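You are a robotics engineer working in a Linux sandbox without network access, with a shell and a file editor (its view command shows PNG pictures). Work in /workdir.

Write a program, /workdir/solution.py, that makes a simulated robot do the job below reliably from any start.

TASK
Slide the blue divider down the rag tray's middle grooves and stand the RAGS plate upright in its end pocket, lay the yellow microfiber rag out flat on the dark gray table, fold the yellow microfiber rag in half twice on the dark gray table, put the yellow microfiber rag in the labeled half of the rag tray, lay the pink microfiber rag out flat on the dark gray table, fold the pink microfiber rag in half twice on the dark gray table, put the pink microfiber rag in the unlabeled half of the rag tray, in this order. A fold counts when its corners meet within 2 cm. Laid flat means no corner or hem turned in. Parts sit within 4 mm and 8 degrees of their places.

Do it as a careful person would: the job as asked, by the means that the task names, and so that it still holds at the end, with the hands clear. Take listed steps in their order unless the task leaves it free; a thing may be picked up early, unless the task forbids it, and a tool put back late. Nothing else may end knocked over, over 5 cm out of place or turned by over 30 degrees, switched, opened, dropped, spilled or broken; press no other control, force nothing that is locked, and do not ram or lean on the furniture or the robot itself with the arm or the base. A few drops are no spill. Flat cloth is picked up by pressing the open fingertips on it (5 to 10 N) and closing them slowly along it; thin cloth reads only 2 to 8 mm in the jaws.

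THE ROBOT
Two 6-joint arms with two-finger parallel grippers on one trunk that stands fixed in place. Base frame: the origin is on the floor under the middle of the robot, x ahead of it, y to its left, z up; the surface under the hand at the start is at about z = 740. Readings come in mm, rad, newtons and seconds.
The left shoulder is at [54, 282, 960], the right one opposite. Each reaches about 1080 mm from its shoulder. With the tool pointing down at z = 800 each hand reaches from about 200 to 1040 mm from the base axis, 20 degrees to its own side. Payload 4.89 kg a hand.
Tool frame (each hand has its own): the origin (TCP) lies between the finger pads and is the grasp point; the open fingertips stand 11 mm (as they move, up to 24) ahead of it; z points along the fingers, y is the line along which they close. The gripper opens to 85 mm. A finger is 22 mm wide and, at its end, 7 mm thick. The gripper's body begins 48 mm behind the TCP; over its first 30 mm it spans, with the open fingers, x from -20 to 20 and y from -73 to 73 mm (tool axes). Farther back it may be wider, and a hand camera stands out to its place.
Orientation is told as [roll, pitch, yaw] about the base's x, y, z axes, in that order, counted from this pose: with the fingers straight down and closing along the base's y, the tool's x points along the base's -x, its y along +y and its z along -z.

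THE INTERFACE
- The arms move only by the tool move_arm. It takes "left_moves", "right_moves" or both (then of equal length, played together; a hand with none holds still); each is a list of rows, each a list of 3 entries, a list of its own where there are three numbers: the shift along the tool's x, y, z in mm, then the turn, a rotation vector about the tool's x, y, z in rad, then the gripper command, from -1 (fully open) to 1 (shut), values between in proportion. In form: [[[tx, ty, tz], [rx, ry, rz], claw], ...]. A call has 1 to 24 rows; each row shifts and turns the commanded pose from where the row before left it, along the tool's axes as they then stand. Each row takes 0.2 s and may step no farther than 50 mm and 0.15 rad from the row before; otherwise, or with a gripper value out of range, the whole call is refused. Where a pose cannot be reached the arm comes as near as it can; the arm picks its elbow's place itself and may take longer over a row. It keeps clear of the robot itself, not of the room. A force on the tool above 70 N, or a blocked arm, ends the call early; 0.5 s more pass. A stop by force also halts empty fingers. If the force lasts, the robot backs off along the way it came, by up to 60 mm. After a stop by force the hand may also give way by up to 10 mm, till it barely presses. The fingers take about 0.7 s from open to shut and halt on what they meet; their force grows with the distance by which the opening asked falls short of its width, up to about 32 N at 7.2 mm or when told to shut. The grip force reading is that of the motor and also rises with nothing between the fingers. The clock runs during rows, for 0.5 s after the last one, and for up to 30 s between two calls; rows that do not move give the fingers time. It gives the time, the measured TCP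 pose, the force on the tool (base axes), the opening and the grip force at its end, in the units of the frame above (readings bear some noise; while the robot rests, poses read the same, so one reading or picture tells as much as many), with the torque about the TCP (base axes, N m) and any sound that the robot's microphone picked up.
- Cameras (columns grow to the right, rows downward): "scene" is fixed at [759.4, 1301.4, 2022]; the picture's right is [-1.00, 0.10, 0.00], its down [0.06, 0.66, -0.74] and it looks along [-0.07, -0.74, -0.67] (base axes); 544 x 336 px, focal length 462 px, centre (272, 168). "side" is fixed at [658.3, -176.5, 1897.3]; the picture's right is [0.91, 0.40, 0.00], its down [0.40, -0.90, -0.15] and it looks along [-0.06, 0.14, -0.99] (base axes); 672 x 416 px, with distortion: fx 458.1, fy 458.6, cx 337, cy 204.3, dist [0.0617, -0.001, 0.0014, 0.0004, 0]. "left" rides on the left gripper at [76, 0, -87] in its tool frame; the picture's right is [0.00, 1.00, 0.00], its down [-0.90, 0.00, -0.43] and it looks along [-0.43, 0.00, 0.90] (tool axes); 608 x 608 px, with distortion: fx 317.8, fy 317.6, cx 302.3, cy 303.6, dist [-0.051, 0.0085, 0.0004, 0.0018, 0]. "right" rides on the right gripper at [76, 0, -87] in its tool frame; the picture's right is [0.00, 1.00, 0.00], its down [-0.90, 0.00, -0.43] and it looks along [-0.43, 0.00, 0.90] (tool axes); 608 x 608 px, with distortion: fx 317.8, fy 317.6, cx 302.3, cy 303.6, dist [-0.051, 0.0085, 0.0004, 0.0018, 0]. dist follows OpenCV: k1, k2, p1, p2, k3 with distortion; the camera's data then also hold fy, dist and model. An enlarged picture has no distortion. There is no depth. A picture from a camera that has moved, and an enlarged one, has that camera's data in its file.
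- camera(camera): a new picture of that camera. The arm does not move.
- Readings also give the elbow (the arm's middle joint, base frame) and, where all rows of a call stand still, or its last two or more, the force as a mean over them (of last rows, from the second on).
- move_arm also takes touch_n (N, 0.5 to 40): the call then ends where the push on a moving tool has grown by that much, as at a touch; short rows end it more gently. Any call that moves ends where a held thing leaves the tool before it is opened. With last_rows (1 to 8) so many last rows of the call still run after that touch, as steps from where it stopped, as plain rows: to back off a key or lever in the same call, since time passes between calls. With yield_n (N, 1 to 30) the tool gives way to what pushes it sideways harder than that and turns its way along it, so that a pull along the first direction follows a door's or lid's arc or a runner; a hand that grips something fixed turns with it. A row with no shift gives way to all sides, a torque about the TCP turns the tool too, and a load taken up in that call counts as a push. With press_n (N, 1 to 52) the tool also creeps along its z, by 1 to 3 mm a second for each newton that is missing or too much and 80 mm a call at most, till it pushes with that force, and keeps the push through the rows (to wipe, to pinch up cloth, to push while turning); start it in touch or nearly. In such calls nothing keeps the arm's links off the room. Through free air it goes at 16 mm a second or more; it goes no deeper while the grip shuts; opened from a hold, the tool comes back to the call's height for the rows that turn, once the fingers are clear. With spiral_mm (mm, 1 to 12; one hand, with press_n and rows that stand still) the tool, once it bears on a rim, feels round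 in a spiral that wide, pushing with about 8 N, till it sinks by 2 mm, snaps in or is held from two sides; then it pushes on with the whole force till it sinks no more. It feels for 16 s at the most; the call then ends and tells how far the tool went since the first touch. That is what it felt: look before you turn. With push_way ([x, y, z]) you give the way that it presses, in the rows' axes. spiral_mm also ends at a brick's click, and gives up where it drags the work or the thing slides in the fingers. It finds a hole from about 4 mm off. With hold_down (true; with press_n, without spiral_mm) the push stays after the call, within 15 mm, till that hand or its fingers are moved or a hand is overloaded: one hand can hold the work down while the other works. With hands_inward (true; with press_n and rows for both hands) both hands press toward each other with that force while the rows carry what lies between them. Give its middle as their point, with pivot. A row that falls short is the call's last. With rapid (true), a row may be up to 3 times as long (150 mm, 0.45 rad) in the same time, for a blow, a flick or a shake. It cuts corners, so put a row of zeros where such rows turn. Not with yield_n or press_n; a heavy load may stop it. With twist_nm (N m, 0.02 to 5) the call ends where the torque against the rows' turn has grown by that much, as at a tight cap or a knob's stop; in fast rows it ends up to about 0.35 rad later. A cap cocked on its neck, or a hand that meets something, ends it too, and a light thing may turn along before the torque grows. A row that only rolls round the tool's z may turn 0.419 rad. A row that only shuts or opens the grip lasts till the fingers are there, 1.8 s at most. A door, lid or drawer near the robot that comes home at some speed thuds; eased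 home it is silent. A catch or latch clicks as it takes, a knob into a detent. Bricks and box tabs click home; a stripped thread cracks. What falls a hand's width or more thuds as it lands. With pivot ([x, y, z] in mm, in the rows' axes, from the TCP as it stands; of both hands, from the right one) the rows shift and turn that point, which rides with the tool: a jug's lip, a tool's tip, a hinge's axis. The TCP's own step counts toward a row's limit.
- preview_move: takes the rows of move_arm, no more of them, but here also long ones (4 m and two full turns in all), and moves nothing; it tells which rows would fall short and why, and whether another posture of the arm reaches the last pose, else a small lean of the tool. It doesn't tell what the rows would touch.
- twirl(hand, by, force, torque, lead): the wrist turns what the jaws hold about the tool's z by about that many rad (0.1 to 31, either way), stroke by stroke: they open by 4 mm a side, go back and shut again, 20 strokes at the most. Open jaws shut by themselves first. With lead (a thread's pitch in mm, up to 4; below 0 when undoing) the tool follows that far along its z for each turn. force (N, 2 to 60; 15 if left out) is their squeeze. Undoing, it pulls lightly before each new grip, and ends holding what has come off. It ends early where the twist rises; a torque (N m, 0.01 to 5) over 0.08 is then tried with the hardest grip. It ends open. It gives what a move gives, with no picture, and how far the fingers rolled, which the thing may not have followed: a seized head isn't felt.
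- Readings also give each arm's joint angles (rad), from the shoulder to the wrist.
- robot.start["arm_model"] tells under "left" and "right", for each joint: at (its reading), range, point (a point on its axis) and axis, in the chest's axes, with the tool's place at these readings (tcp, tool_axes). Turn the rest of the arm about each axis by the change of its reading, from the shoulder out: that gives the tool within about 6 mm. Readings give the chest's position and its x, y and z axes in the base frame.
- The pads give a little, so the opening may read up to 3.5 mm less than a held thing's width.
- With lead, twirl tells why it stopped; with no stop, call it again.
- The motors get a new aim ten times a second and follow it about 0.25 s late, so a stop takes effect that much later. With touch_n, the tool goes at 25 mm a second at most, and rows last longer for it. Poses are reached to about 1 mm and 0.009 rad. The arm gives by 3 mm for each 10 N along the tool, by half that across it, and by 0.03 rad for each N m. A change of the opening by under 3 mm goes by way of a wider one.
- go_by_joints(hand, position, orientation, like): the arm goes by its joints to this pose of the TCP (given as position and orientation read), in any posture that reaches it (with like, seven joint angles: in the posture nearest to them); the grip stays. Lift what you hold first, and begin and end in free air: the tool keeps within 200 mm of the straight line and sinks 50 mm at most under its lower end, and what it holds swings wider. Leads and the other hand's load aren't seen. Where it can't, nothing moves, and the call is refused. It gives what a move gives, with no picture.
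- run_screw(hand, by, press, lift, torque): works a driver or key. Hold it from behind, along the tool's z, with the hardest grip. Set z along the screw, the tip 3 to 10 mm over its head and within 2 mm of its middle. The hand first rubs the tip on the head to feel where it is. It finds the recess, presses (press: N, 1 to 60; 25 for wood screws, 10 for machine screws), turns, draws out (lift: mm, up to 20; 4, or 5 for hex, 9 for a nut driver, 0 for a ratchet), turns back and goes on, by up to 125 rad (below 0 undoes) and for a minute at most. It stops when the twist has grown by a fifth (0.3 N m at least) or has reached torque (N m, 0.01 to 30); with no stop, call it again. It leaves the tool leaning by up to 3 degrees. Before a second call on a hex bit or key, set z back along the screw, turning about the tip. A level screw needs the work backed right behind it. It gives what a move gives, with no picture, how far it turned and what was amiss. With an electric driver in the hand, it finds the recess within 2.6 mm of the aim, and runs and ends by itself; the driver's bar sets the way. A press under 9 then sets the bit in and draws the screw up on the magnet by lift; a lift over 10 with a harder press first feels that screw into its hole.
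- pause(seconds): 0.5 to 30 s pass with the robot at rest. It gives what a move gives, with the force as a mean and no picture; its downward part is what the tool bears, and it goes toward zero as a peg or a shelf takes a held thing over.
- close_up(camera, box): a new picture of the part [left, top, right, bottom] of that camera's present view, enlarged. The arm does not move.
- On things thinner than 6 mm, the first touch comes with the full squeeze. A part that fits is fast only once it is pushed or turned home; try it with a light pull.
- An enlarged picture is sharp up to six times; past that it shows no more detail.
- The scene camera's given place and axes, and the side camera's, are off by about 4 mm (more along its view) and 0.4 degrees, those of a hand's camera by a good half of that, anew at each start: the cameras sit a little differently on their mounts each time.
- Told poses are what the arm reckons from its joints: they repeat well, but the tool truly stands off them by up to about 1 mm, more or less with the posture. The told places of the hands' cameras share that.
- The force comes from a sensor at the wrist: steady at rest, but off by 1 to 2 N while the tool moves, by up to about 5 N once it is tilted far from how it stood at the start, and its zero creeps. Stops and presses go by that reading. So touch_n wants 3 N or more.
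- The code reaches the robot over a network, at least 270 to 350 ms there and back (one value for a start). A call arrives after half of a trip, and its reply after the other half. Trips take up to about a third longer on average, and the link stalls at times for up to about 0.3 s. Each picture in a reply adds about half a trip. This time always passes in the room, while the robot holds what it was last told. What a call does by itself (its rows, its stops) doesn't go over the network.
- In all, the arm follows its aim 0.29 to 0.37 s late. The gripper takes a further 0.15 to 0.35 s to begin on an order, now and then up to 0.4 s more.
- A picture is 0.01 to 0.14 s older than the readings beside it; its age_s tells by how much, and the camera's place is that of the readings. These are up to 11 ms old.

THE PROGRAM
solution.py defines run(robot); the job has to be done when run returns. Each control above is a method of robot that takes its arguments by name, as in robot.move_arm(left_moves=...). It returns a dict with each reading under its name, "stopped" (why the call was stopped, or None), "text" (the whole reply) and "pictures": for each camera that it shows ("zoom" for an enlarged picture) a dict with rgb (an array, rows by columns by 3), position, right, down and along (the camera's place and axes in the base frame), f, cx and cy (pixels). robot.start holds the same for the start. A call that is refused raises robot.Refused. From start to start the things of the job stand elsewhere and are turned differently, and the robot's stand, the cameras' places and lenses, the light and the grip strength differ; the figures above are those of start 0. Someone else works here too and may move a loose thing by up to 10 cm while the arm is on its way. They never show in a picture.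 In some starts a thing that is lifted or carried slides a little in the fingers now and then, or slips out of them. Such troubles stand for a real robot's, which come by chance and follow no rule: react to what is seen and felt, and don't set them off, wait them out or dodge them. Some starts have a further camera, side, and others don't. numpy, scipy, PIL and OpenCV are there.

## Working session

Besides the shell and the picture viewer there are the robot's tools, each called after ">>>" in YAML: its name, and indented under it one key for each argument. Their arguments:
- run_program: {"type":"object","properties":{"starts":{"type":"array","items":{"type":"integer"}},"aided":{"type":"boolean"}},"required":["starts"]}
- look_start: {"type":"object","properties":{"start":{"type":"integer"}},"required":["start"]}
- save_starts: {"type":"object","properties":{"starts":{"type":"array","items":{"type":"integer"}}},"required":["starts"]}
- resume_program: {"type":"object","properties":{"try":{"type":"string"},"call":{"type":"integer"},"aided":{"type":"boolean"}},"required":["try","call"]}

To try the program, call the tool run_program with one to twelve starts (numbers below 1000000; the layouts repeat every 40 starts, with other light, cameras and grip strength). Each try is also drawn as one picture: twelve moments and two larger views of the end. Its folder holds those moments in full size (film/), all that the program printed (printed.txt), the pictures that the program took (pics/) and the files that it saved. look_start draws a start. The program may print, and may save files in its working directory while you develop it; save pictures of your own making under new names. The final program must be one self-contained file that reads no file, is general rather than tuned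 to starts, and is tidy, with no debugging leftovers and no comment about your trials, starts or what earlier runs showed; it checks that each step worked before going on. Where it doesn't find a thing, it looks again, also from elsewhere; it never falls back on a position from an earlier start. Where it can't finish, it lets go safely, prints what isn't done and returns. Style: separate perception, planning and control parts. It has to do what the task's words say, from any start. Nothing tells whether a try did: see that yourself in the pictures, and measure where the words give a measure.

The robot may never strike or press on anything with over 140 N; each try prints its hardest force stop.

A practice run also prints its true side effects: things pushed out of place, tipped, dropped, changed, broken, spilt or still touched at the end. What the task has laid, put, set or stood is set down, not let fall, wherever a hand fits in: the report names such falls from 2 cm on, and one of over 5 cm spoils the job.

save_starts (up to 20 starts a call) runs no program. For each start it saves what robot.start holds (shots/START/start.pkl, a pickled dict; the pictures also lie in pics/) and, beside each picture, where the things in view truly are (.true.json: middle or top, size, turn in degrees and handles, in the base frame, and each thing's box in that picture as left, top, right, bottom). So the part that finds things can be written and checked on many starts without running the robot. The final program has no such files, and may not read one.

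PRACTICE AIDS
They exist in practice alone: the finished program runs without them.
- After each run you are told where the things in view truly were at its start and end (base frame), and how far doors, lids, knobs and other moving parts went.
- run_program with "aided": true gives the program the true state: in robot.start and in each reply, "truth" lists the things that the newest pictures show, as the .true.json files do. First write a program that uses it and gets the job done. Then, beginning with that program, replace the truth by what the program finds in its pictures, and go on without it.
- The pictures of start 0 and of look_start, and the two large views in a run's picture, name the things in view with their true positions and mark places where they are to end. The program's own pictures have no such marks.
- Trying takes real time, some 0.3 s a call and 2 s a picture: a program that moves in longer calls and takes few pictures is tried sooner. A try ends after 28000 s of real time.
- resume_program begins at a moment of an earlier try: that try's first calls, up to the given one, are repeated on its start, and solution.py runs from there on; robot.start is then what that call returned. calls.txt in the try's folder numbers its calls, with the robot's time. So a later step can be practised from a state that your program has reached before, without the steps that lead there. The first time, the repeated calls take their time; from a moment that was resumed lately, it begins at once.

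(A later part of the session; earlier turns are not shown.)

```bash
cd /workdir && cat src/b1_pictures.py src/b2_rags.py src/c_kin.py
```

```text
# ---------------------------------------------------------------- perception: pictures

class Picture:
    """A picture with its camera's model."""

    def __init__(self, data):
        self.rgb = np.ascontiguousarray(data["rgb"])
        self.eye = np.array(data["position"], float)
        self.axes = unit([data["right"], data["down"], data["along"]])
        self.focal = np.array([data["f"], data.get("fy", data["f"])], float)
        self.centre = np.array([data["cx"], data["cy"]], float)
        self.dist = np.array(data.get("dist", np.zeros(5)), float)
        self.size = np.array(self.rgb.shape[1::-1])

    def _distorted(self, flat):
        k1, k2, p1, p2, k3 = self.dist
        x, y = flat[..., 0], flat[..., 1]
        r = np.minimum(x * x + y * y, 3)
        gain = 1 + r * (k1 + r * (k2 + r * k3))
        return np.stack([x * gain + 2 * p1 * x * y + p2 * (r + 2 * x * x),
                         y * gain + p1 * (r + 2 * y * y) + 2 * p2 * x * y], -1)

    def pixels(self, points):
        seen = (np.asarray(points, float) - self.eye) @ self.axes.T
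        return self.centre + self.focal * self._distorted(seen[..., :2] / np.maximum(seen[..., 2:], 1e-3))

    def rays(self, pixels):
        flat = wanted = (np.asarray(pixels, float) - self.centre) / self.focal
        for _ in range(6):
            flat = flat + wanted - self._distorted(flat)
        return at_height(flat, 1.0) @ self.axes

    def on_level(self, pixels, z):
        rays = self.rays(pixels)
        return self.eye[:2] + rays[..., :2] * ((z - self.eye[2]) / rays[..., 2:])

    def colours(self, points, image=None):
        pixels = self.pixels(points).astype(np.float32)
        return cv2.remap(self.rgb if image is None else image, pixels[..., 0], pixels[..., 1], cv2.INTER_LINEAR)

    def box_round(self, points):
        pixels = self.pixels(points)
        half = min(np.ptp(pixels, axis=0).max(), self.size.min()) / 2
        middle = np.clip((pixels.min(0) + pixels.max(0)) / 2, half, self.size - half)
        return [*(middle - half), *(middle + half)]


class TopView:
    """A picture redrawn as a map of one level, with +x up and +y to the left."""

    def __init__(self, picture, middle, half, z=TABLE_Z + 2, grain=1.0):
        self.middle, self.grain = np.array(middle[:2], float), grain
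        self.half = np.ceil(np.broadcast_to(half, 2) / grain)
        rows, columns = np.mgrid[:2 * self.half[0], :2 * self.half[1]]
        self.points = self.world(np.stack([columns, rows], -1))
        self.rgb = picture.colours(at_height(self.points, z))

    def world(self, pixels):
        return self.middle - (np.asarray(pixels, float)[..., ::-1] - self.half) * self.grain

    def pixel(self, points):
        return (self.half - (np.asarray(points, float)[..., :2] - self.middle) / self.grain)[..., ::-1]


def colour_mask(rgb, colour):
    r, g, b = np.moveaxis(cv2.GaussianBlur(rgb, (0, 0), 0.7).astype(np.float32) + 4, -1, 0)
    if colour == "yellow":
        return (b < 0.56 * g) & (g > 0.78 * r) & (g < 1.2 * r) & (g > 30)
    return (g < 0.78 * r) & (b > 1.02 * g) & (r > 40)


def largest_outline(mask):
    closed = cv2.morphologyEx(mask.astype(np.uint8), cv2.MORPH_CLOSE, np.ones((3, 3)))
    contours, _ = cv2.findContours(closed, cv2.RETR_EXTERNAL, cv2.CHAIN_APPROX_NONE)
    return max(contours, key=cv2.contourArea)[:, 0] if contours else None


# ---------------------------------------------------------------- perception: rags

RAG_SIDE = 294.0


class RagView:
    """A rag as a hand's camera sees it from above."""

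    def __init__(self, picture, colour, middle):
        self.picture, self.colour = picture, colour
        self.top = TopView(picture, middle, 330)
        pixels = largest_outline(colour_mask(self.top.rgb, colour))
        if pixels is None or cv2.contourArea(pixels) < 4000:
            raise Trouble(f"the {colour} rag is not in view")
        self.outline = self.top.world(pixels)
        self.area = cv2.contourArea(pixels)
        self.middle = (self.outline.min(0) + self.outline.max(0)) / 2

    def frame(self):
        """Where the outline's four sides meet: near right, far right, far left, near left."""
        corners = cv2.boxPoints(cv2.minAreaRect(self.outline.astype(np.float32))).astype(float)
        for _ in range(2):
            lines = []
            for a, b in zip(np.roll(corners, 1, 0), corners):
                along = unit(b - a)
                share = (self.outline - a) @ along / norm(b - a)
                near = (abs(share - 0.5) < 0.35) & (abs((self.outline - a) @ across(along)) < 40)
                points = self.outline[near] if near.sum() > 20 else np.array([a, b])
                dx, dy, x, y = cv2.fitLine(points.astype(np.float32), cv2.DIST_L1, 0, 0.01, 0.01).ravel()
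                lines.append([-dy, dx, dy * x - dx * y])
            meets = np.cross(lines, np.roll(lines, -1, 0))
            if abs(meets[:, 2]).min() > 0.5:
                corners = meets[:, :2] / meets[:, 2:]
        corners = corners[np.argsort(heading(corners - corners.mean(0)))]
        return np.roll(corners, -np.argmin(corners @ [1, 1]), 0)

    def missing(self, corners):
        """How far the outline stays from each of these corners."""
        return norm(self.outline - corners[:, None]).min(1)


# ---------------------------------------------------------------- planning: the arms

ARM_BASE = {"left": np.array([60.0, 420.0, 960.0]), "right": np.array([60.0, -420.0, 960.0])}
UPPER_ARM, FOREARM = 425.0, 392.0
WRIST_RANGE = 2.98


class Posture(NamedTuple):
    spare_reach: float
    swivel: float
    roll: float
    links: np.ndarray


def posture(hand, pose):
    """The arm's elbow-up posture for a pose, with its wrist and forearm as balls (x, y, z, radius)."""
    mirror = np.array([1.0, -SIDE[hand], 1.0])
    axes = pose.axes
    tool_x, tool_z = mirror * axes[:, 0], mirror * axes[:, 2]
    wrist = mirror * (pose.point - ARM_BASE[hand]) - 242 * tool_z
    swivel = heading(wrist) - np.arcsin(min(1.0, 134 / norm(wrist[:2])))
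    out = np.array([np.cos(swivel), np.sin(swivel), 0.0])
    inward = np.array([-out[1], out[0], 0.0])
    link = unit(np.cross(tool_z, inward))
    joint = wrist - 100 * link
    span = np.hypot(joint @ out, joint[2])
    bend = np.arccos(np.clip((UPPER_ARM ** 2 + span ** 2 - FOREARM ** 2) / (2 * UPPER_ARM * span), -1, 1))
    rise = np.arctan2(joint[2], joint @ out) + bend
    elbow = UPPER_ARM * (np.cos(rise) * out + np.sin(rise) * UP)
    forearm = np.linspace(joint - 127 * inward, elbow, 5)
    balls = ARM_BASE[hand] + mirror * np.vstack([wrist, joint, joint - 64 * inward, forearm])
    roll = np.arctan2(-tool_x @ np.cross(tool_z, link), -tool_x @ link)
    return Posture(UPPER_ARM + FOREARM - span, swivel, roll, np.column_stack([balls, np.full(len(balls), 62.0)]))


def hand_balls(pose):
    """The gripper and its camera as balls (x, y, z, radius)."""
    half = pose.opening / 2
    balls = np.array([[0, s * y, z, r] for s in (1, -1) for y, z, r in (
        (half + 3, tip_reach(pose.opening) - 12, 12), (half + 12, -20, 17), (34 + 0.4 * half, -60, 24))]
        + [[0, 0, -100, 44], [0, 0, -150, 48], [0, 0, -195, 50], [76, 0, -95, 34]], float)
    balls[:, :3] = pose.point + balls[:, :3] @ pose.axes.T
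    return balls


def clearance(poses):
    """The gap between the two arms."""
    a, b = (np.vstack([hand_balls(poses[h]), posture(h, poses[h]).links]) for h in HANDS)
    return (norm(a[:, None, :3] - b[None, :, :3]) - a[:, None, 3] - b[None, :, 3]).min()


def unwound(hand, pose):
    """The same pose with the yaw that the wrist reaches without passing its stop."""
    arm = posture(hand, pose)
    yaw = SIDE[hand] * (arm.roll - arm.swivel)
    return pose._replace(yaw=yaw + wrap(pose.yaw - yaw))


def within_reach(hand, pose):
    arm = posture(hand, pose)
    cramped = norm(arm.links[1, :2] - ARM_BASE[hand][:2]) < 195 and arm.links[1, 2] < 1200
    return arm.spare_reach > 14 and abs(arm.roll) < WRIST_RANGE and not cramped


def reaching(hand, make, sideways=None, most=0.75):
    """make(lean) with the least lean toward the arm's base that brings it in reach.

    With sideways, the wrist leans only along that line."""
    way = unit(ARM_BASE[hand][:2] - make(UPRIGHT).point[:2])
    if sideways is not None:
        way = sideways * np.sign(sideways @ way)
    for amount in np.arange(0, most, 0.05):
        pose = make(way * amount)
        if posture(hand, pose).spare_reach > 20:
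            break
    return pose


def steps(starts, paths, length=45.0, angle=0.135):
    """Cuts paths (hand: poses, played together) into rows of at most this length and angle."""
    now = dict(starts)
    for goals in itertools.zip_longest(*paths.values()):
        goals = {h: now[h].but() if g is None else unwound(h, g) for h, g in zip(paths, goals)}
        count = int(np.ceil(max(
            max(g.rows, norm(g.point - now[h].point) / length,
                np.hypot(g.yaw - now[h].yaw, norm(g.lean - now[h].lean)) / angle)
            for h, g in goals.items())))
        for row in range(1, count + 1):
            yield {**now, **{h: now[h].toward(g, row / count) for h, g in goals.items()}}
        now.update(goals)


def passable(starts, paths, gap=8.0):
    """Whether the arms reach all along these paths and keep clear of each other."""
    if not all(within_reach(h, pose) for h, path in paths.items() for pose in path):
        return False
    gap = min(gap, clearance(starts) - 1)
    return all(clearance(row) > gap and all(abs(posture(h, row[h]).roll) < WRIST_RANGE + 0.05 for h in paths)
               for row in steps(starts, paths, 60, 0.4))


def untwisted(hand, path):
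    """Whether the wrist can follow the path's yaws without a turn the long way round."""
    return np.ptp([unwound(hand, pose).yaw - pose.yaw for pose in path]) < 0.1


TRAVEL_Z = 860.0


def rest_pose(hand):
    return Pose(np.array([480.0, SIDE[hand] * 430.0, 1000.0]))


def ways_through_air(starts, goals):
    """Paths to the goals, the shortest first: straight, with the hands drawn apart to turn, by way of rest."""
    goals = {h: goals.get(h, starts[h].above(TRAVEL_Z)) for h in HANDS}
    rise = {h: starts[h].above(min(TRAVEL_Z, max(goals[h].point[2], TRAVEL_Z - 30))) for h in HANDS}
    over = {h: goals[h].above(TRAVEL_Z - 30) for h in HANDS}
    yield {h: [rise[h], over[h], goals[h]] for h in HANDS}

    def apart(poses, by):
        way = unit(poses["left"].point[:2] - poses["right"].point[:2])
        return {h: reaching(h, lambda more, h=h: poses[h].above(TRAVEL_Z).but(
            point=poses[h].above(TRAVEL_Z).point + at_height(way * SIDE[h] * by, 0), lean=poses[h].lean + more))
            for h in HANDS}

    for by in (50, 110):
        first, second = apart(rise, by), apart(over, by)
        yield {h: [rise[h], first[h], second[h], over[h], goals[h]] for h in HANDS}
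    first, second = apart(rise, 40), apart(over, 40)
    yield {h: [rise[h], first[h], rest_pose(h).but(opening=goals[h].opening), second[h], goals[h]] for h in HANDS}
```

```bash
cd /workdir && cat src/d1_cloth_plan.py src/e_arms.py src/f1_cloth_ctl.py
```

```text
# ---------------------------------------------------------------- planning: cloth

class Pinch(NamedTuple):
    """Open fingertips set down round `start` and shut along the table to meet at `end`."""
    start: np.ndarray
    end: np.ndarray
    yaw: float
    lean: np.ndarray
    opening: float

    def pose(self, height, shut=False, rows=1):
        xy, opening = (self.end, 0.0) if shut else (self.start, self.opening)
        return tips_at(xy, height, self.yaw, self.lean, opening, rows)


def plan_pinch(hand, start, end, yaw, opening, splay=0.0):
    """A pinch that leans, across its closing line only, by splay and as far as the reach asks."""
    sideways = direction(yaw)
    pose = reaching(hand, lambda more: tips_at(start, 70, yaw, sideways * splay + more, opening), sideways)
    return Pinch(start, end, yaw, pose.lean, opening)


def edge_pinch(hand, point, inward, yaw, opening=50.0, splay=0.0):
    """The inner finger stays on the cloth while the outer one sweeps the edge toward it."""
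    return plan_pinch(hand, point + inward * (opening / 2 - 3), point + inward * (opening - 3), yaw, opening, splay)


def held_at(hand, xy, height, yaw, lean=UPRIGHT, opening=0.0, rows=1):
    return reaching(hand, lambda more: tips_at(xy, height, yaw, lean + more, opening, rows))


class Spread(NamedTuple):
    pinches: dict
    hang_yaws: dict
    lay_yaws: dict
    face_down: dict


def plan_spread(starts, corners, spot):
    """Pinches for two corners (hand: point, inward), and the yaws at which they hang and lie untwisted."""
    line = corners["left"][0] - corners["right"][0]
    swing = wrap(np.pi / 2 - heading(line))
    options = {h: [] for h in HANDS}
    for hand, (point, inward) in corners.items():
        face_down = inward @ across(line) < 0
        hanging = np.array([1.0 if face_down else -1.0, -SIDE[hand]])
        twist = swing + wrap(heading(hanging) - heading(inward) - swing)
        for yaw in wrap(closing_along(inward) + np.array([0, np.pi])):
            outward = np.sign(direction(yaw) @ line) * SIDE[hand]
            yaws = yaw + twist, yaw + twist + face_down * SIDE[hand] * np.pi / 2
            for splay in (0.0, 0.25, 0.5):
                pinch = edge_pinch(hand, point, inward, yaw, splay=splay * outward)
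                path = [pinch.pose(5), pinch.pose(70, True), *(
                    held_at(hand, spot + [x, SIDE[hand] * 120], height, y)
                    for x, height, y in ((-130, 320, yaws[0]), (-215, 230, yaws[0]), (130, 6, yaws[1])))]
                if untwisted(hand, path) and all(within_reach(hand, pose) for pose in path):
                    cost = norm(pinch.lean) + 0.1 * (direction(yaws[1])[1] * SIDE[hand] > 0)
                    options[hand].append((cost, pinch, *yaws, face_down))
    for pair in sorted(itertools.product(*options.values()), key=lambda p: p[0][0] + p[1][0]):
        plan = Spread(*(dict(zip(HANDS, column)) for column in list(zip(*pair))[1:]))
        down = {h: [p.pose(5), p.pose(5, True), p.pose(80, True)] for h, p in plan.pinches.items()}
        hang = {h: down[h] + [hang_pose(h, plan, spot, 90)] for h in HANDS}
        first = {h: unwound(h, down[h][0]) for h in HANDS}
        if clearance(first) > 12 and passable(first, hang):
            return plan
    return None


def hang_pose(hand, plan, spot, half_span, rows=1):
    return held_at(hand, spot + [-130, SIDE[hand] * half_span], 320, plan.hang_yaws[hand], rows=rows)


def lay_path(hand, plan, spot, front, half_span):
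    """Lowers the hanging rag before the table and draws it over the edge, which smooths it."""
    y = spot[1] + SIDE[hand] * half_span
    end = spot[0] + np.clip(half_span, 100, 140)
    hang, lay = plan.hang_yaws[hand], plan.lay_yaws[hand]
    return [held_at(hand, [x, y], height, yaw) for x, height, yaw in (
        (front - 40, 305, hang), (front - 40, 225, hang), (front + 100, 115, hang),
        (end - 80, 35, lay), (end, 6, lay))]


def iron_path(hand, corner, inward, start, yaw):
    """One finger pins the rag while the other, held a little higher, wipes outward over the corner."""
    lean = plan_pinch(hand, corner, corner, yaw, 20).lean

    def pose(opening, height, rows=1):
        slant = tipped(yaw, lean, inward * 1.5 / (opening + 7))
        return tips_at(corner + inward * (start + 20 - opening / 2), height, *slant, opening, rows)

    widest = min(84, start + 26)
    return ([pose(20, 60), pose(20, 6)],
            [pose(20, 6, 3), *(pose(w, 6, 2) for w in np.linspace(20, widest, 5)[1:]), pose(widest, 6)],
            [pose(widest, 50)])


class Fold(NamedTuple):
    pinches: dict
    lift: dict
    lay: dict
    release: dict


def plan_fold(middle, line, half_span, opening, splay, front, y):
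    """Both hands pinch up the middle line, let the halves hang and draw them onto the table."""
    fold = Fold({}, {}, {}, {})
    swing = wrap(np.pi / 2 - heading(line))
    hang = RAG_SIDE / 2 - opening / 2
    end = front + 40 + hang
    for hand in HANDS:
        outward = line * SIDE[hand]
        point = middle + outward * half_span
        pinch = fold.pinches[hand] = plan_pinch(hand, point, point, heading(-outward), opening, -splay)
        yaw = pinch.yaw + swing
        lean = LEFT * (pinch.lean @ line)
        side = y + SIDE[hand] * (half_span + 1.5)

        def pose(x, height, forward=0.0, opening=0.0, rows=1):
            return held_at(hand, [x, side], height, *tipped(yaw, lean, AHEAD * forward), opening, rows)

        fold.lift[hand] = [pinch.pose(hang + 35, True), pose(front + 40, hang + 35)]
        if dev.var % 2 == 0:  #dev
            fold.lay[hand] = [pose(front - 25, hang + 30), pose(front - 25, hang - 35), pose(front + 45, 0.6 * hang),
                              pose(end - 60, 45, 0.6), pose(end - 25, 18, 0.6), pose(end, 8, 0.6)]
        else:  #dev
            fold.lay[hand] = [pose(front - 35, hang + 22), pose(front + 50, hang - 15), pose(end - 60, 52, 0.6), pose(end - 25, 20, 0.6), pose(end, 8, 0.6)]  #dev
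        fold.release[hand] = [pose(end + 4, 8, 0.6, 22, 3), pose(end + 35, 20, 0.6, 22), pose(end + 40, 70, 0.3, 22)]
    return fold


# ---------------------------------------------------------------- control: the arms

class Arms:
    """Plays paths of poses on the robot and keeps its newest readings."""

    def __init__(self, robot):
        self.robot = robot
        self.reading = robot.start
        self.asked = {h: 0.0 if self.width(h) < 12 else min(85.0, self.width(h)) for h in HANDS}

    def width(self, hand):
        return self.reading[hand + "_gripper_width"]

    def force(self, hand):
        return np.array(self.reading[hand + "_ft_force"])

    def pose(self, hand):
        axes = Rotation.from_euler("xyz", self.reading[hand + "_orientation"]).as_matrix() @ TOOL_DOWN
        point = np.array(self.reading[hand + "_position"], float)
        return unwound(hand, Pose(point, *yaw_and_lean(axes), self.asked[hand]))

    def aim(self, hand):
        """The commanded pose: the measured one, less what the arm gives to a load."""
        pose, force = self.pose(hand), self.force(hand)
        if norm(force) < 4:
            return pose
        return pose.but(point=pose.point - pose.axes @ ([0.15, 0.15, 0.3] * (force @ pose.axes)))

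    def aims(self):
        return {h: self.aim(h) for h in HANDS}

    @staticmethod
    def _rows(hands, poses):
        return {h + "_moves": [
            [((b[h].point - a[h].point) @ a[h].axes).tolist(),
             Rotation.from_matrix(a[h].axes.T @ b[h].axes).as_rotvec().tolist(),
             float(np.clip(1 - b[h].opening / 42.5, -1, 1))] for a, b in zip(poses, poses[1:])] for h in hands}

    def move(self, paths, speed=220, **options):
        """Plays the paths. Returns None if they were played to their ends, else what ended them."""
        rapid = {"rapid": True} if speed > 240 else {}
        starts = self.aims()
        poses = [starts, *steps(starts, paths, speed / 5, 0.33 if rapid else 0.135)]
        for first in range(0, len(poses) - 1, 24):
            part = poses[first:first + 25]
            self.reading = self.robot.move_arm(**self._rows(paths, part), **rapid, **options)
            why = self.reading["stopped"] or "".join(re.findall(r".*out of reach.*", self.reading["text"]))
            row = re.search(r"row (\d+)", why)
            last = part[min(int(row[1]), len(part) - 1)] if row else part[-1]
            self.asked.update({h: last[h].opening for h in paths})
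            dev.moved(self, paths, len(part) - 1, why, options)  #dev
            if why:
                return why
        return None

    def allows(self, paths):
        """Whether the robot itself sees these paths as free of its own body and its joints' ends."""
        starts = self.aims()
        poses = [starts, *steps(starts, paths, 600, 1.5)]
        reply = self.robot.preview_move(**self._rows(paths, poses[:25]))
        return "fall short" not in reply["text"]

    def look(self, camera, box=None):
        if box is None:
            return Picture(self.robot.camera(camera=camera)["pictures"][camera])
        return Picture(self.robot.close_up(camera=camera, box=[int(round(b)) for b in box])["pictures"]["zoom"])

    def must(self, paths, **options):
        why = self.move(paths, **options)
        if why:
            raise Trouble(why)

    def rise(self, hands, by):
        """Lifts empty hands off what they touch."""
        goals = {h: [self.aim(h).raised(by)] for h in hands}
        if "left the tool" in (self.move(goals) or ""):
            self.move(goals)

    def go(self, goals):
        """Takes empty hands to their goals through free air."""
        starts = self.aims()
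        for paths in ways_through_air(starts, goals):
            if passable(starts, paths):
                return self.must(paths, speed=420)
        raise Trouble("no clear way for the arms")


# ---------------------------------------------------------------- control: cloth

def both(paths, pick):
    return {h: pick(path) for h, path in paths.items()}


class ClothWork:
    """The hands' work on a rag."""

    def __init__(self, arms, scene):
        self.arms, self.scene = arms, scene

    def view(self, colour, middle):
        arms = self.arms
        arms.go({"left": held_at("left", middle + [5, 0], 290, 0.0, opening=85),
                 "right": held_at("right", [min(middle[0] - 50, 600), middle[1] - 350], 270, 0.0, opening=85)})
        return RagView(arms.look("left", [100, 0, 505, 405]), colour, middle)

    def pinch(self, pinches, force=9):
        arms = self.arms
        arms.go(both(pinches, lambda p: p.pose(70)))
        arms.must(both(pinches, lambda p: [p.pose(6)]))
        arms.must(both(pinches, lambda p: [p.pose(6, rows=2), p.pose(6, True, 5 if norm(p.end - p.start) > 5 else 3)]),
                  press_n=force)

    def spread(self, plan, spot):
        arms = self.arms
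        self.pinch(plan.pinches)
        arms.must({h: [p.pose(80, True), hang_pose(h, plan, spot, 90)] for h, p in plan.pinches.items()})
        arms.move({h: [hang_pose(h, plan, spot, 160, rows=12)] for h in HANDS}, touch_n=4)
        half_span = (arms.pose("left").tips[1] - arms.pose("right").tips[1]) / 2 - 4
        dev.note('span', 2 * half_span, plan.face_down)  #dev
        paths = {h: lay_path(h, plan, spot, self.scene.front, half_span) for h in HANDS}
        arms.must(paths, speed=180)
        away = {}
        for hand, path in paths.items():
            last, outward = path[-1], unit([1, SIDE[hand]])
            away[hand] = [tips_at(last.tips[:2] + outward * by, height, last.yaw, last.lean, 24, rows)
                          for by, height, rows in ((12, 6, 3), (12, 6, 1), (26, 30, 1), (26, 70, 1))]
        arms.move(away)

    def iron(self, corners):
        paths = {h: iron_path(h, *job) for h, job in corners.items()}
        self.arms.go(both(paths, lambda p: p[0][0]))
        self.arms.must(both(paths, lambda p: p[0][1:]))
        self.arms.move(both(paths, lambda p: p[1]), press_n=7)
        self.arms.rise(paths, 50)

    def fold(self, plan, force):
        self.pinch(plan.pinches, force)
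        self.arms.must(plan.lift, speed=150)
        dev.snap(self.arms, 'hang')  #dev
        self.arms.must(plan.lay, speed=110)
        self.arms.move(plan.release)
```

```bash
cd /workdir && cat dev/devlog.py dev/t_fold.py build.py mont.py
```

```text
import os,re,time,pickle,cv2,sys,numpy as np
n=int(re.search(r'start(\d+)',os.getcwd()).group(1)) if 'start' in os.getcwd() else 0
var=n//40; truth={}; _f=[None]; count=[0]; robot=None
np.set_printoptions(precision=1,suppress=True,linewidth=200)
def note(*a):
    if _f[0] is None: _f[0]=open('log.txt','a') if 'runs' in os.getcwd() else sys.stdout
    print(*a,file=_f[0],flush=True)
def moved(arms,paths,rows,why,options):
    r=arms.reading; f=sys._getframe(2)
    while f.f_code.co_name in('move','must','go','rise'): f=f.f_back
    ex=[l for l in r['text'].split('\n') if not re.match(r'(left_|right_|chest|clock|left joints|right joints|stops so far|hardest press)',l)]
    note(f"[{r['clock']:.1f} #{robot.calls}] {f.f_code.co_name}:{f.f_lineno} n={rows}",*options,*[f"{h[0]} {np.round(r[h+'_position']).astype(int).tolist()} F{r[h+'_ft_force']} w{r[h+'_gripper_width']}" for h in paths],*[e[:170] for e in ex])
class Spy:
    def __init__(s,r):
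        global robot
        s.r=r; s.start=r.start; s.Refused=r.Refused; s.calls=0; robot=s; truth.update({t['name']:t for t in r.start.get('truth',[])})
    def __getattr__(s,k):
        def call(**kw):
            s.calls+=1; out=getattr(s.r,k)(**kw); truth.update({t['name']:t for t in out.get('truth',[])})
            if out.get('pictures'): s.pic=list(out['pictures'].values())[0]
            return out
        return call
def keep(name,colour=None):
    count[0]+=1; nm=f'{count[0]:02d}_{name}'
    pickle.dump((robot.pic,dict(truth)),open(nm+'.pkl','wb')); cv2.imwrite(nm+'.jpg',robot.pic['rgb'][...,::-1])
    t=truth.get(f'{colour} microfiber rag')
    if t:
        oc=np.array(t['own_corners']); d=np.linalg.norm(oc[:,None]-oc[None],axis=-1)
        note('TOP',n,nm,t['lies_open'],int(t['top_z']),str(oc.astype(int).tolist()).replace(' ',''),'sides',[int(d[i,i-1]) for i in range(4)],'max',int(d.max()))
    else: note('TOP',n,nm)
def snap(arms,name,colour='yellow',hands=('left','right')):
    import __main__
    p=np.mean([arms.pose(h).point for h in hands],0); P=type(arms.look.__func__.__globals__['Picture'](robot.start['pictures']['scene']))
    sc=P(robot.start['pictures']['scene']); arms.look('scene',sc.box_round([p+d for d in([0,0,30],[0,0,-170],[120,0,0],[-120,0,0],[0,140,-80],[0,-140,-80])])); keep(name,colour)
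def layout(): return {t['name']:t for t in pickle.load(open(f'/workdir/shots/{n%40}/truth.pkl','rb'))}

Y='yellow microfiber rag'
class TrueScene:
    def __init__(s):
        T=s.T=dev.layout(); tab=np.array(T['dark gray table']['top']); s.front=tab[0]-289; s.back=s.front+578; s.left=tab[1]+605; s.right=tab[1]-605
        dv=T['tray divider']; s.holder=rectangle((np.array(dv['centre'])+T['label plate']['centre'])/2,np.radians(dv['yaw']),210,75)
        s.tray=rectangle(np.array(T['rag tray']['centre']),np.radians(T['rag tray']['yaw']),196,393)
    def free_y(s,depth,width):
        return next(y for y in np.arange(0,600,10) if min(gap_between(rectangle(np.array([s.front+depth/2,y]),0,depth,width),o) for o in(s.holder,s.tray))>10)
def prefix(robot):
    A=Arms(dev.Spy(robot)); S=TrueScene(); W=ClothWork(A,S); spot=np.array([S.front+180,S.free_y(370,360)])
    def look(name,c=spot):
        v=W.view('yellow',c); dev.keep(name,'yellow'); return v
    return A,S,W,spot,look
def flatten(A,S,W,spot,look):
    c=np.array(S.T['pink microfiber rag']['centre'][:2],float); p=plan_pinch('left',c,c,0.,60); W.pinch({'left':p},8); q=np.array([S.back-115,S.left-130])
    A.move({'left':[p.pose(200,True),held_at('left',q,200,0.),held_at('left',q,40,0.),held_at('left',q,38,0.,opening=70,rows=3),held_at('left',q,140,0.,opening=70)]})
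    v=look('a',np.array(S.T[Y]['centre'][:2])); oc=np.array(dev.truth[Y]['own_corners']); o=v.outline; g={}
    for h,k in(('left',3),('right',2)):
        q=oc[k,:2]; i=np.argmin(norm(o-q)); g[h]=(q,unit(sum(unit(o[(i+k*25)%len(o)]-o[(i+k*4)%len(o)]) for k in(1,-1))))
    W.spread(plan_spread(A.aims(),g,spot),spot)
    for k in range(2):
        v=look('p'); q=v.frame(); m=q.mean(0)
        W.spread(plan_spread(A.aims(),{h:(v.outline[np.argmin(norm(v.outline-q[i]))],unit(m-q[i])) for h,i in(('left',3),('right',0))},spot),spot)
        v=look('q'); q=v.frame(); m=q.mean(0); d=v.missing(q); dev.note('miss',d)
        for l,r in((3,0),(2,1)):
            jobs={}
            for h,i in(('left',l),('right',r)):
                dn=unit(m-q[i]); y=closing_along(dn); y0=-SIDE[h]*np.pi/2
                if d[i]>5: jobs[h]=(q[i],dn,np.clip(2*d[i]+12,36,58),y0+wrap(2*(y-y0))/2)
            if jobs: W.iron(jobs)
def folds(A,S,W,spot,look):
    v=look('flat'); q=v.frame(); dev.note('miss',v.missing(q)); y=S.free_y(230,340)
    W.fold(plan_fold(q.mean(0),unit(q[2]+q[3]-q[0]-q[1]),118,50,0.,S.front,y),9); c=np.array([S.front+130,y])
    v=look('fold1',c); q=v.frame(); dev.note('frame',norm(q-np.roll(q,1,0)),v.missing(q))
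    line=unit(q[1]+q[2]-q[0]-q[3]); y=S.free_y(230,260)
    for sg in(1,-1):
        f=plan_fold(q.mean(0),line*sg,50,56,.27,S.front,y); path={h:[f.pinches[h].pose(5)]+f.lift[h]+f.lay[h] for h in HANDS}
        ok=all(untwisted(h,path[h]) for h in HANDS),passable({h:unwound(h,path[h][0]) for h in HANDS},path); dev.note('fold2',sg,ok,clearance({h:path[h][0] for h in HANDS}))
        if all(ok): break
    W.fold(f,12); c=np.array([S.front+130,y])
    v=look('fold2',c); q=v.frame(); dev.note('frame',norm(q-np.roll(q,1,0)),v.missing(q)); return v
def carry(A,S,W,v,w=46):
    q=v.frame(); e=(q[1]+q[2])/2; dn=unit(q.mean(0)-e); h='right'; T=S.T
    c=np.array(T['labeled half of the rag tray']['top'][:2]); ty=np.radians(T['rag tray']['yaw'])
    u=max([direction(ty+k*np.pi/2) for k in range(4)],key=lambda u:u@unit([1,-1])); rot=wrap(heading(u)-heading(-dn))
    p=edge_pinch(h,e,dn,closing_along(-dn)+np.pi,w); A.go({'left':rest_pose('left')}); W.pinch({h:p},10); L=147-w+3
    A.move({h:[tips_at(p.end+dn*L*(1-np.cos(a)),6+L*np.sin(a),p.yaw,p.lean) for a in(.4,.8,1.2,1.57)]+[tips_at(p.end+dn*L,L+90,p.yaw,p.lean)]},speed=100)
    dev.snap(A,'carry',hands=[h]); yaw=p.yaw+rot; e=c+u*(73-w+3); f=lambda k,z,ln=0,o=0,r=1:held_at(h,e-u*k,z+3,yaw,u*ln,o,r)
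    A.move({h:[f(L+8,L+90),f(L+8,L+14)]},speed=160)
    A.move({h:[f(L-20,L-3),f(.55*L,.72*L,.2),f(.22*L,.38*L,.25),f(0,10,.25)]},speed=90)
    A.move({h:[f(-6,10,.25,26,3),f(-6,10,.25,26),f(-22,28,.1,26),f(-22,100,0,26)]})
    A.go({h:held_at(h,c+[5,0],250,0.,opening=85)}); A.look(h,[150,50,450,350]); dev.keep('tray','yellow')
def run(robot):
    A,S,W,spot,look=a=prefix(robot)
    try:
        flatten(*a); carry(A,S,W,folds(*a))
    except Trouble as e: dev.note('TROUBLE',e)
import sys,glob,re
final='final' in sys.argv; tail=[a for a in sys.argv[1:] if a.endswith('.py')]
files=sorted(glob.glob('/workdir/src/[a-f]*.py'))+(tail or sorted(glob.glob('/workdir/src/g*.py')))
s=''.join(open(f).read() for f in files)
if final: s=''.join(l for l in s.splitlines(True) if not l.rstrip().endswith('#dev'))
else: s=s.replace('\nTABLE_Z = ',"import sys; sys.path.insert(0,'/workdir/dev'); import devlog as dev\nTABLE_Z = ",1)
open('/workdir/solution.py','w').write(s); compile(s,'solution.py','exec'); print(len(s.splitlines()),'lines')
import sys,cv2,numpy as np
def mont(files,cols,out,scale=1.0,labels=None):
    ims=[cv2.imread(f) if isinstance(f,str) else f for f in files]
    h=max(i.shape[0] for i in ims if i is not None); w=max(i.shape[1] for i in ims if i is not None)
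    h2,w2=int(h*scale),int(w*scale)
    rows=(len(ims)+cols-1)//cols
    M=np.zeros((rows*h2,cols*w2,3),np.uint8)
    for k,i in enumerate(ims):
        if i is None: continue
        i=cv2.resize(i,None,fx=scale,fy=scale,interpolation=cv2.INTER_AREA if scale<1 else cv2.INTER_CUBIC)[:h2,:w2].copy()
        lab=labels[k] if labels else (files[k][-28:] if isinstance(files[k],str) else str(k))
        cv2.putText(i,lab,(3,14),0,0.45,(0,255,0),1)
        M[k//cols*h2:k//cols*h2+i.shape[0],k%cols*w2:k%cols*w2+i.shape[1]]=i
    cv2.imwrite(out,M)
if __name__=='__main__':
    mont(sys.argv[4:],int(sys.argv[2]),sys.argv[1],float(sys.argv[3]))
```

```bash
cd /workdir && cat src/a_base.py | head -150; ls runs
```

```text
"""Fits the rag tray's divider and plate, then flattens, folds and stows two rags.

Parts of this file: geometry, perception, planning, control, the job.
Lengths are in mm, angles in rad and forces in N, all in the robot's base frame.
"""
import itertools
import re
from typing import NamedTuple

import cv2
import numpy as np
from scipy import ndimage, optimize
from scipy.spatial.transform import Rotation

TABLE_Z = 740.0
HANDS = ("left", "right")
SIDE = {"left": 1, "right": -1}


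class Trouble(Exception):
    """A step did not go as planned."""


# ---------------------------------------------------------------- geometry

UP = np.array([0.0, 0.0, 1.0])
AHEAD = np.array([1.0, 0.0])
LEFT = np.array([0.0, 1.0])
UPRIGHT = np.zeros(2)
TOOL_DOWN = np.diag([-1.0, 1.0, -1.0])


def norm(v):
    return np.linalg.norm(v, axis=-1)


def unit(v):
    v = np.asarray(v, float)
    return v / np.maximum(norm(v), 1e-9)[..., None]


def across(v):
    """The level vector v, turned by a quarter turn to the left."""
    return np.stack([-v[..., 1], v[..., 0]], -1)


def heading(v):
    return np.arctan2(v[..., 1], v[..., 0])


def direction(angle):
    return np.stack([np.cos(angle), np.sin(angle)], -1)


def wrap(angle):
    return (angle + np.pi) % (2 * np.pi) - np.pi


def at_height(xy, z):
    xy = np.asarray(xy, float)[..., :2]
    return np.concatenate([xy, np.broadcast_to(z, xy.shape[:-1])[..., None]], -1)


def turn(rotation_vector):
    return cv2.Rodrigues(np.asarray(rotation_vector, float))[0]


def rectangle(middle, angle, length, width):
    along = direction(angle)
    signs = np.array([[1, 1], [-1, 1], [-1, -1], [1, -1]]) / 2
    return middle[:2] + signs @ np.array([along * length, across(along) * width])


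def hull(points):
    return cv2.convexHull(np.asarray(points, np.float32))[:, 0].astype(float)


def gap_between(first, second):
    """The widest straight gap between two convex polygons; below zero where they overlap."""
    normals = unit(across(np.vstack([np.roll(p, 1, 0) - p for p in (first, second)])))
    a, b = first @ normals.T, second @ normals.T
    return np.maximum(b.min(0) - a.max(0), a.min(0) - b.max(0)).max()


def tip_reach(opening):
    """How far the fingertips stand ahead of the TCP at this opening."""
    return np.sqrt(57.3 ** 2 - (opening / 2 - 5.5) ** 2) - 32.8


class Pose(NamedTuple):
    """A hand's pose: turned by yaw, then with its wrist leant toward `lean` by that vector's length."""
    point: np.ndarray
    yaw: float = 0.0
    lean: np.ndarray = UPRIGHT
    opening: float = 85.0
    rows: int = 1

    @property
    def axes(self):
        return turn(at_height(across(self.lean), 0)) @ turn(UP * self.yaw) @ TOOL_DOWN

    @property
    def tips(self):
        return self.point + self.axes[:, 2] * tip_reach(self.opening)

    def but(self, **changes):
        return self._replace(**{"rows": 1, **changes})

    def raised(self, by):
        return self.but(point=self.point + UP * by)

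    def above(self, z):
        return self.raised(max(0.0, z - self.point[2]))

    def toward(self, other, share):
        return Pose(*(a + (b - a) * share for a, b in zip(self[:4], other[:4])))


def yaw_and_lean(axes):
    lean = -unit(axes[:2, 2]) * np.arctan2(norm(axes[:2, 2]), -axes[2, 2])
    return heading((turn(at_height(across(lean), 0)).T @ axes @ TOOL_DOWN)[:, 0]), lean


def tipped(yaw, lean, more):
    """Yaw and lean of a hand that is leant once more."""
    new_yaw, new_lean = yaw_and_lean(turn(at_height(across(more), 0)) @ Pose(None, yaw, lean).axes)
    return yaw + wrap(new_yaw - yaw), new_lean


def tips_at(xy, height, yaw, lean=UPRIGHT, opening=0.0, rows=1):
    """The pose with the fingertips' middle over xy and their lowest edge at this height over the table."""
    axes = Pose(None, yaw, lean).axes
    sag = 11 * abs(axes[2, 0]) + (opening / 2 + 7) * abs(axes[2, 1])
    point = at_height(xy, TABLE_Z + height + sag) - axes[:, 2] * tip_reach(opening)
    return Pose(point, yaw, lean, opening, rows)


def closing_along(way):
    """The yaw at which the fingers close along this way; half a turn more does so too."""
    return heading(way) - np.pi / 2
002_start0
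003_start0
003_start1
003_start2
003_start3
004_start0
004_start1
004_start10
004_start11
004_start2
004_start3
004_start4
004_start5
004_start6
004_start7
004_start8
004_start9
005_start0
005_start1
005_start10
005_start11
005_start2
005_start3
005_start5
005_start9
006_start0
006_start1
006_start10
006_start16
006_start2
006_start3
006_start5
006_start9
007_start0
007_start1
007_start2
007_start3
007_start40
007_start41
007_start42
007_start43
007_start80
007_start81
007_start82
007_start83
008_start0
008_start120
008_start122
008_start129
008_start2
008_start40
008_start42
008_start49
008_start80
008_start82
008_start89
008_start9
009_start0
009_start120
009_start122
009_start129
009_start2
009_start40
009_start42
009_start45
009_start5
009_start80
009_start82
009_start89
010_start9
```

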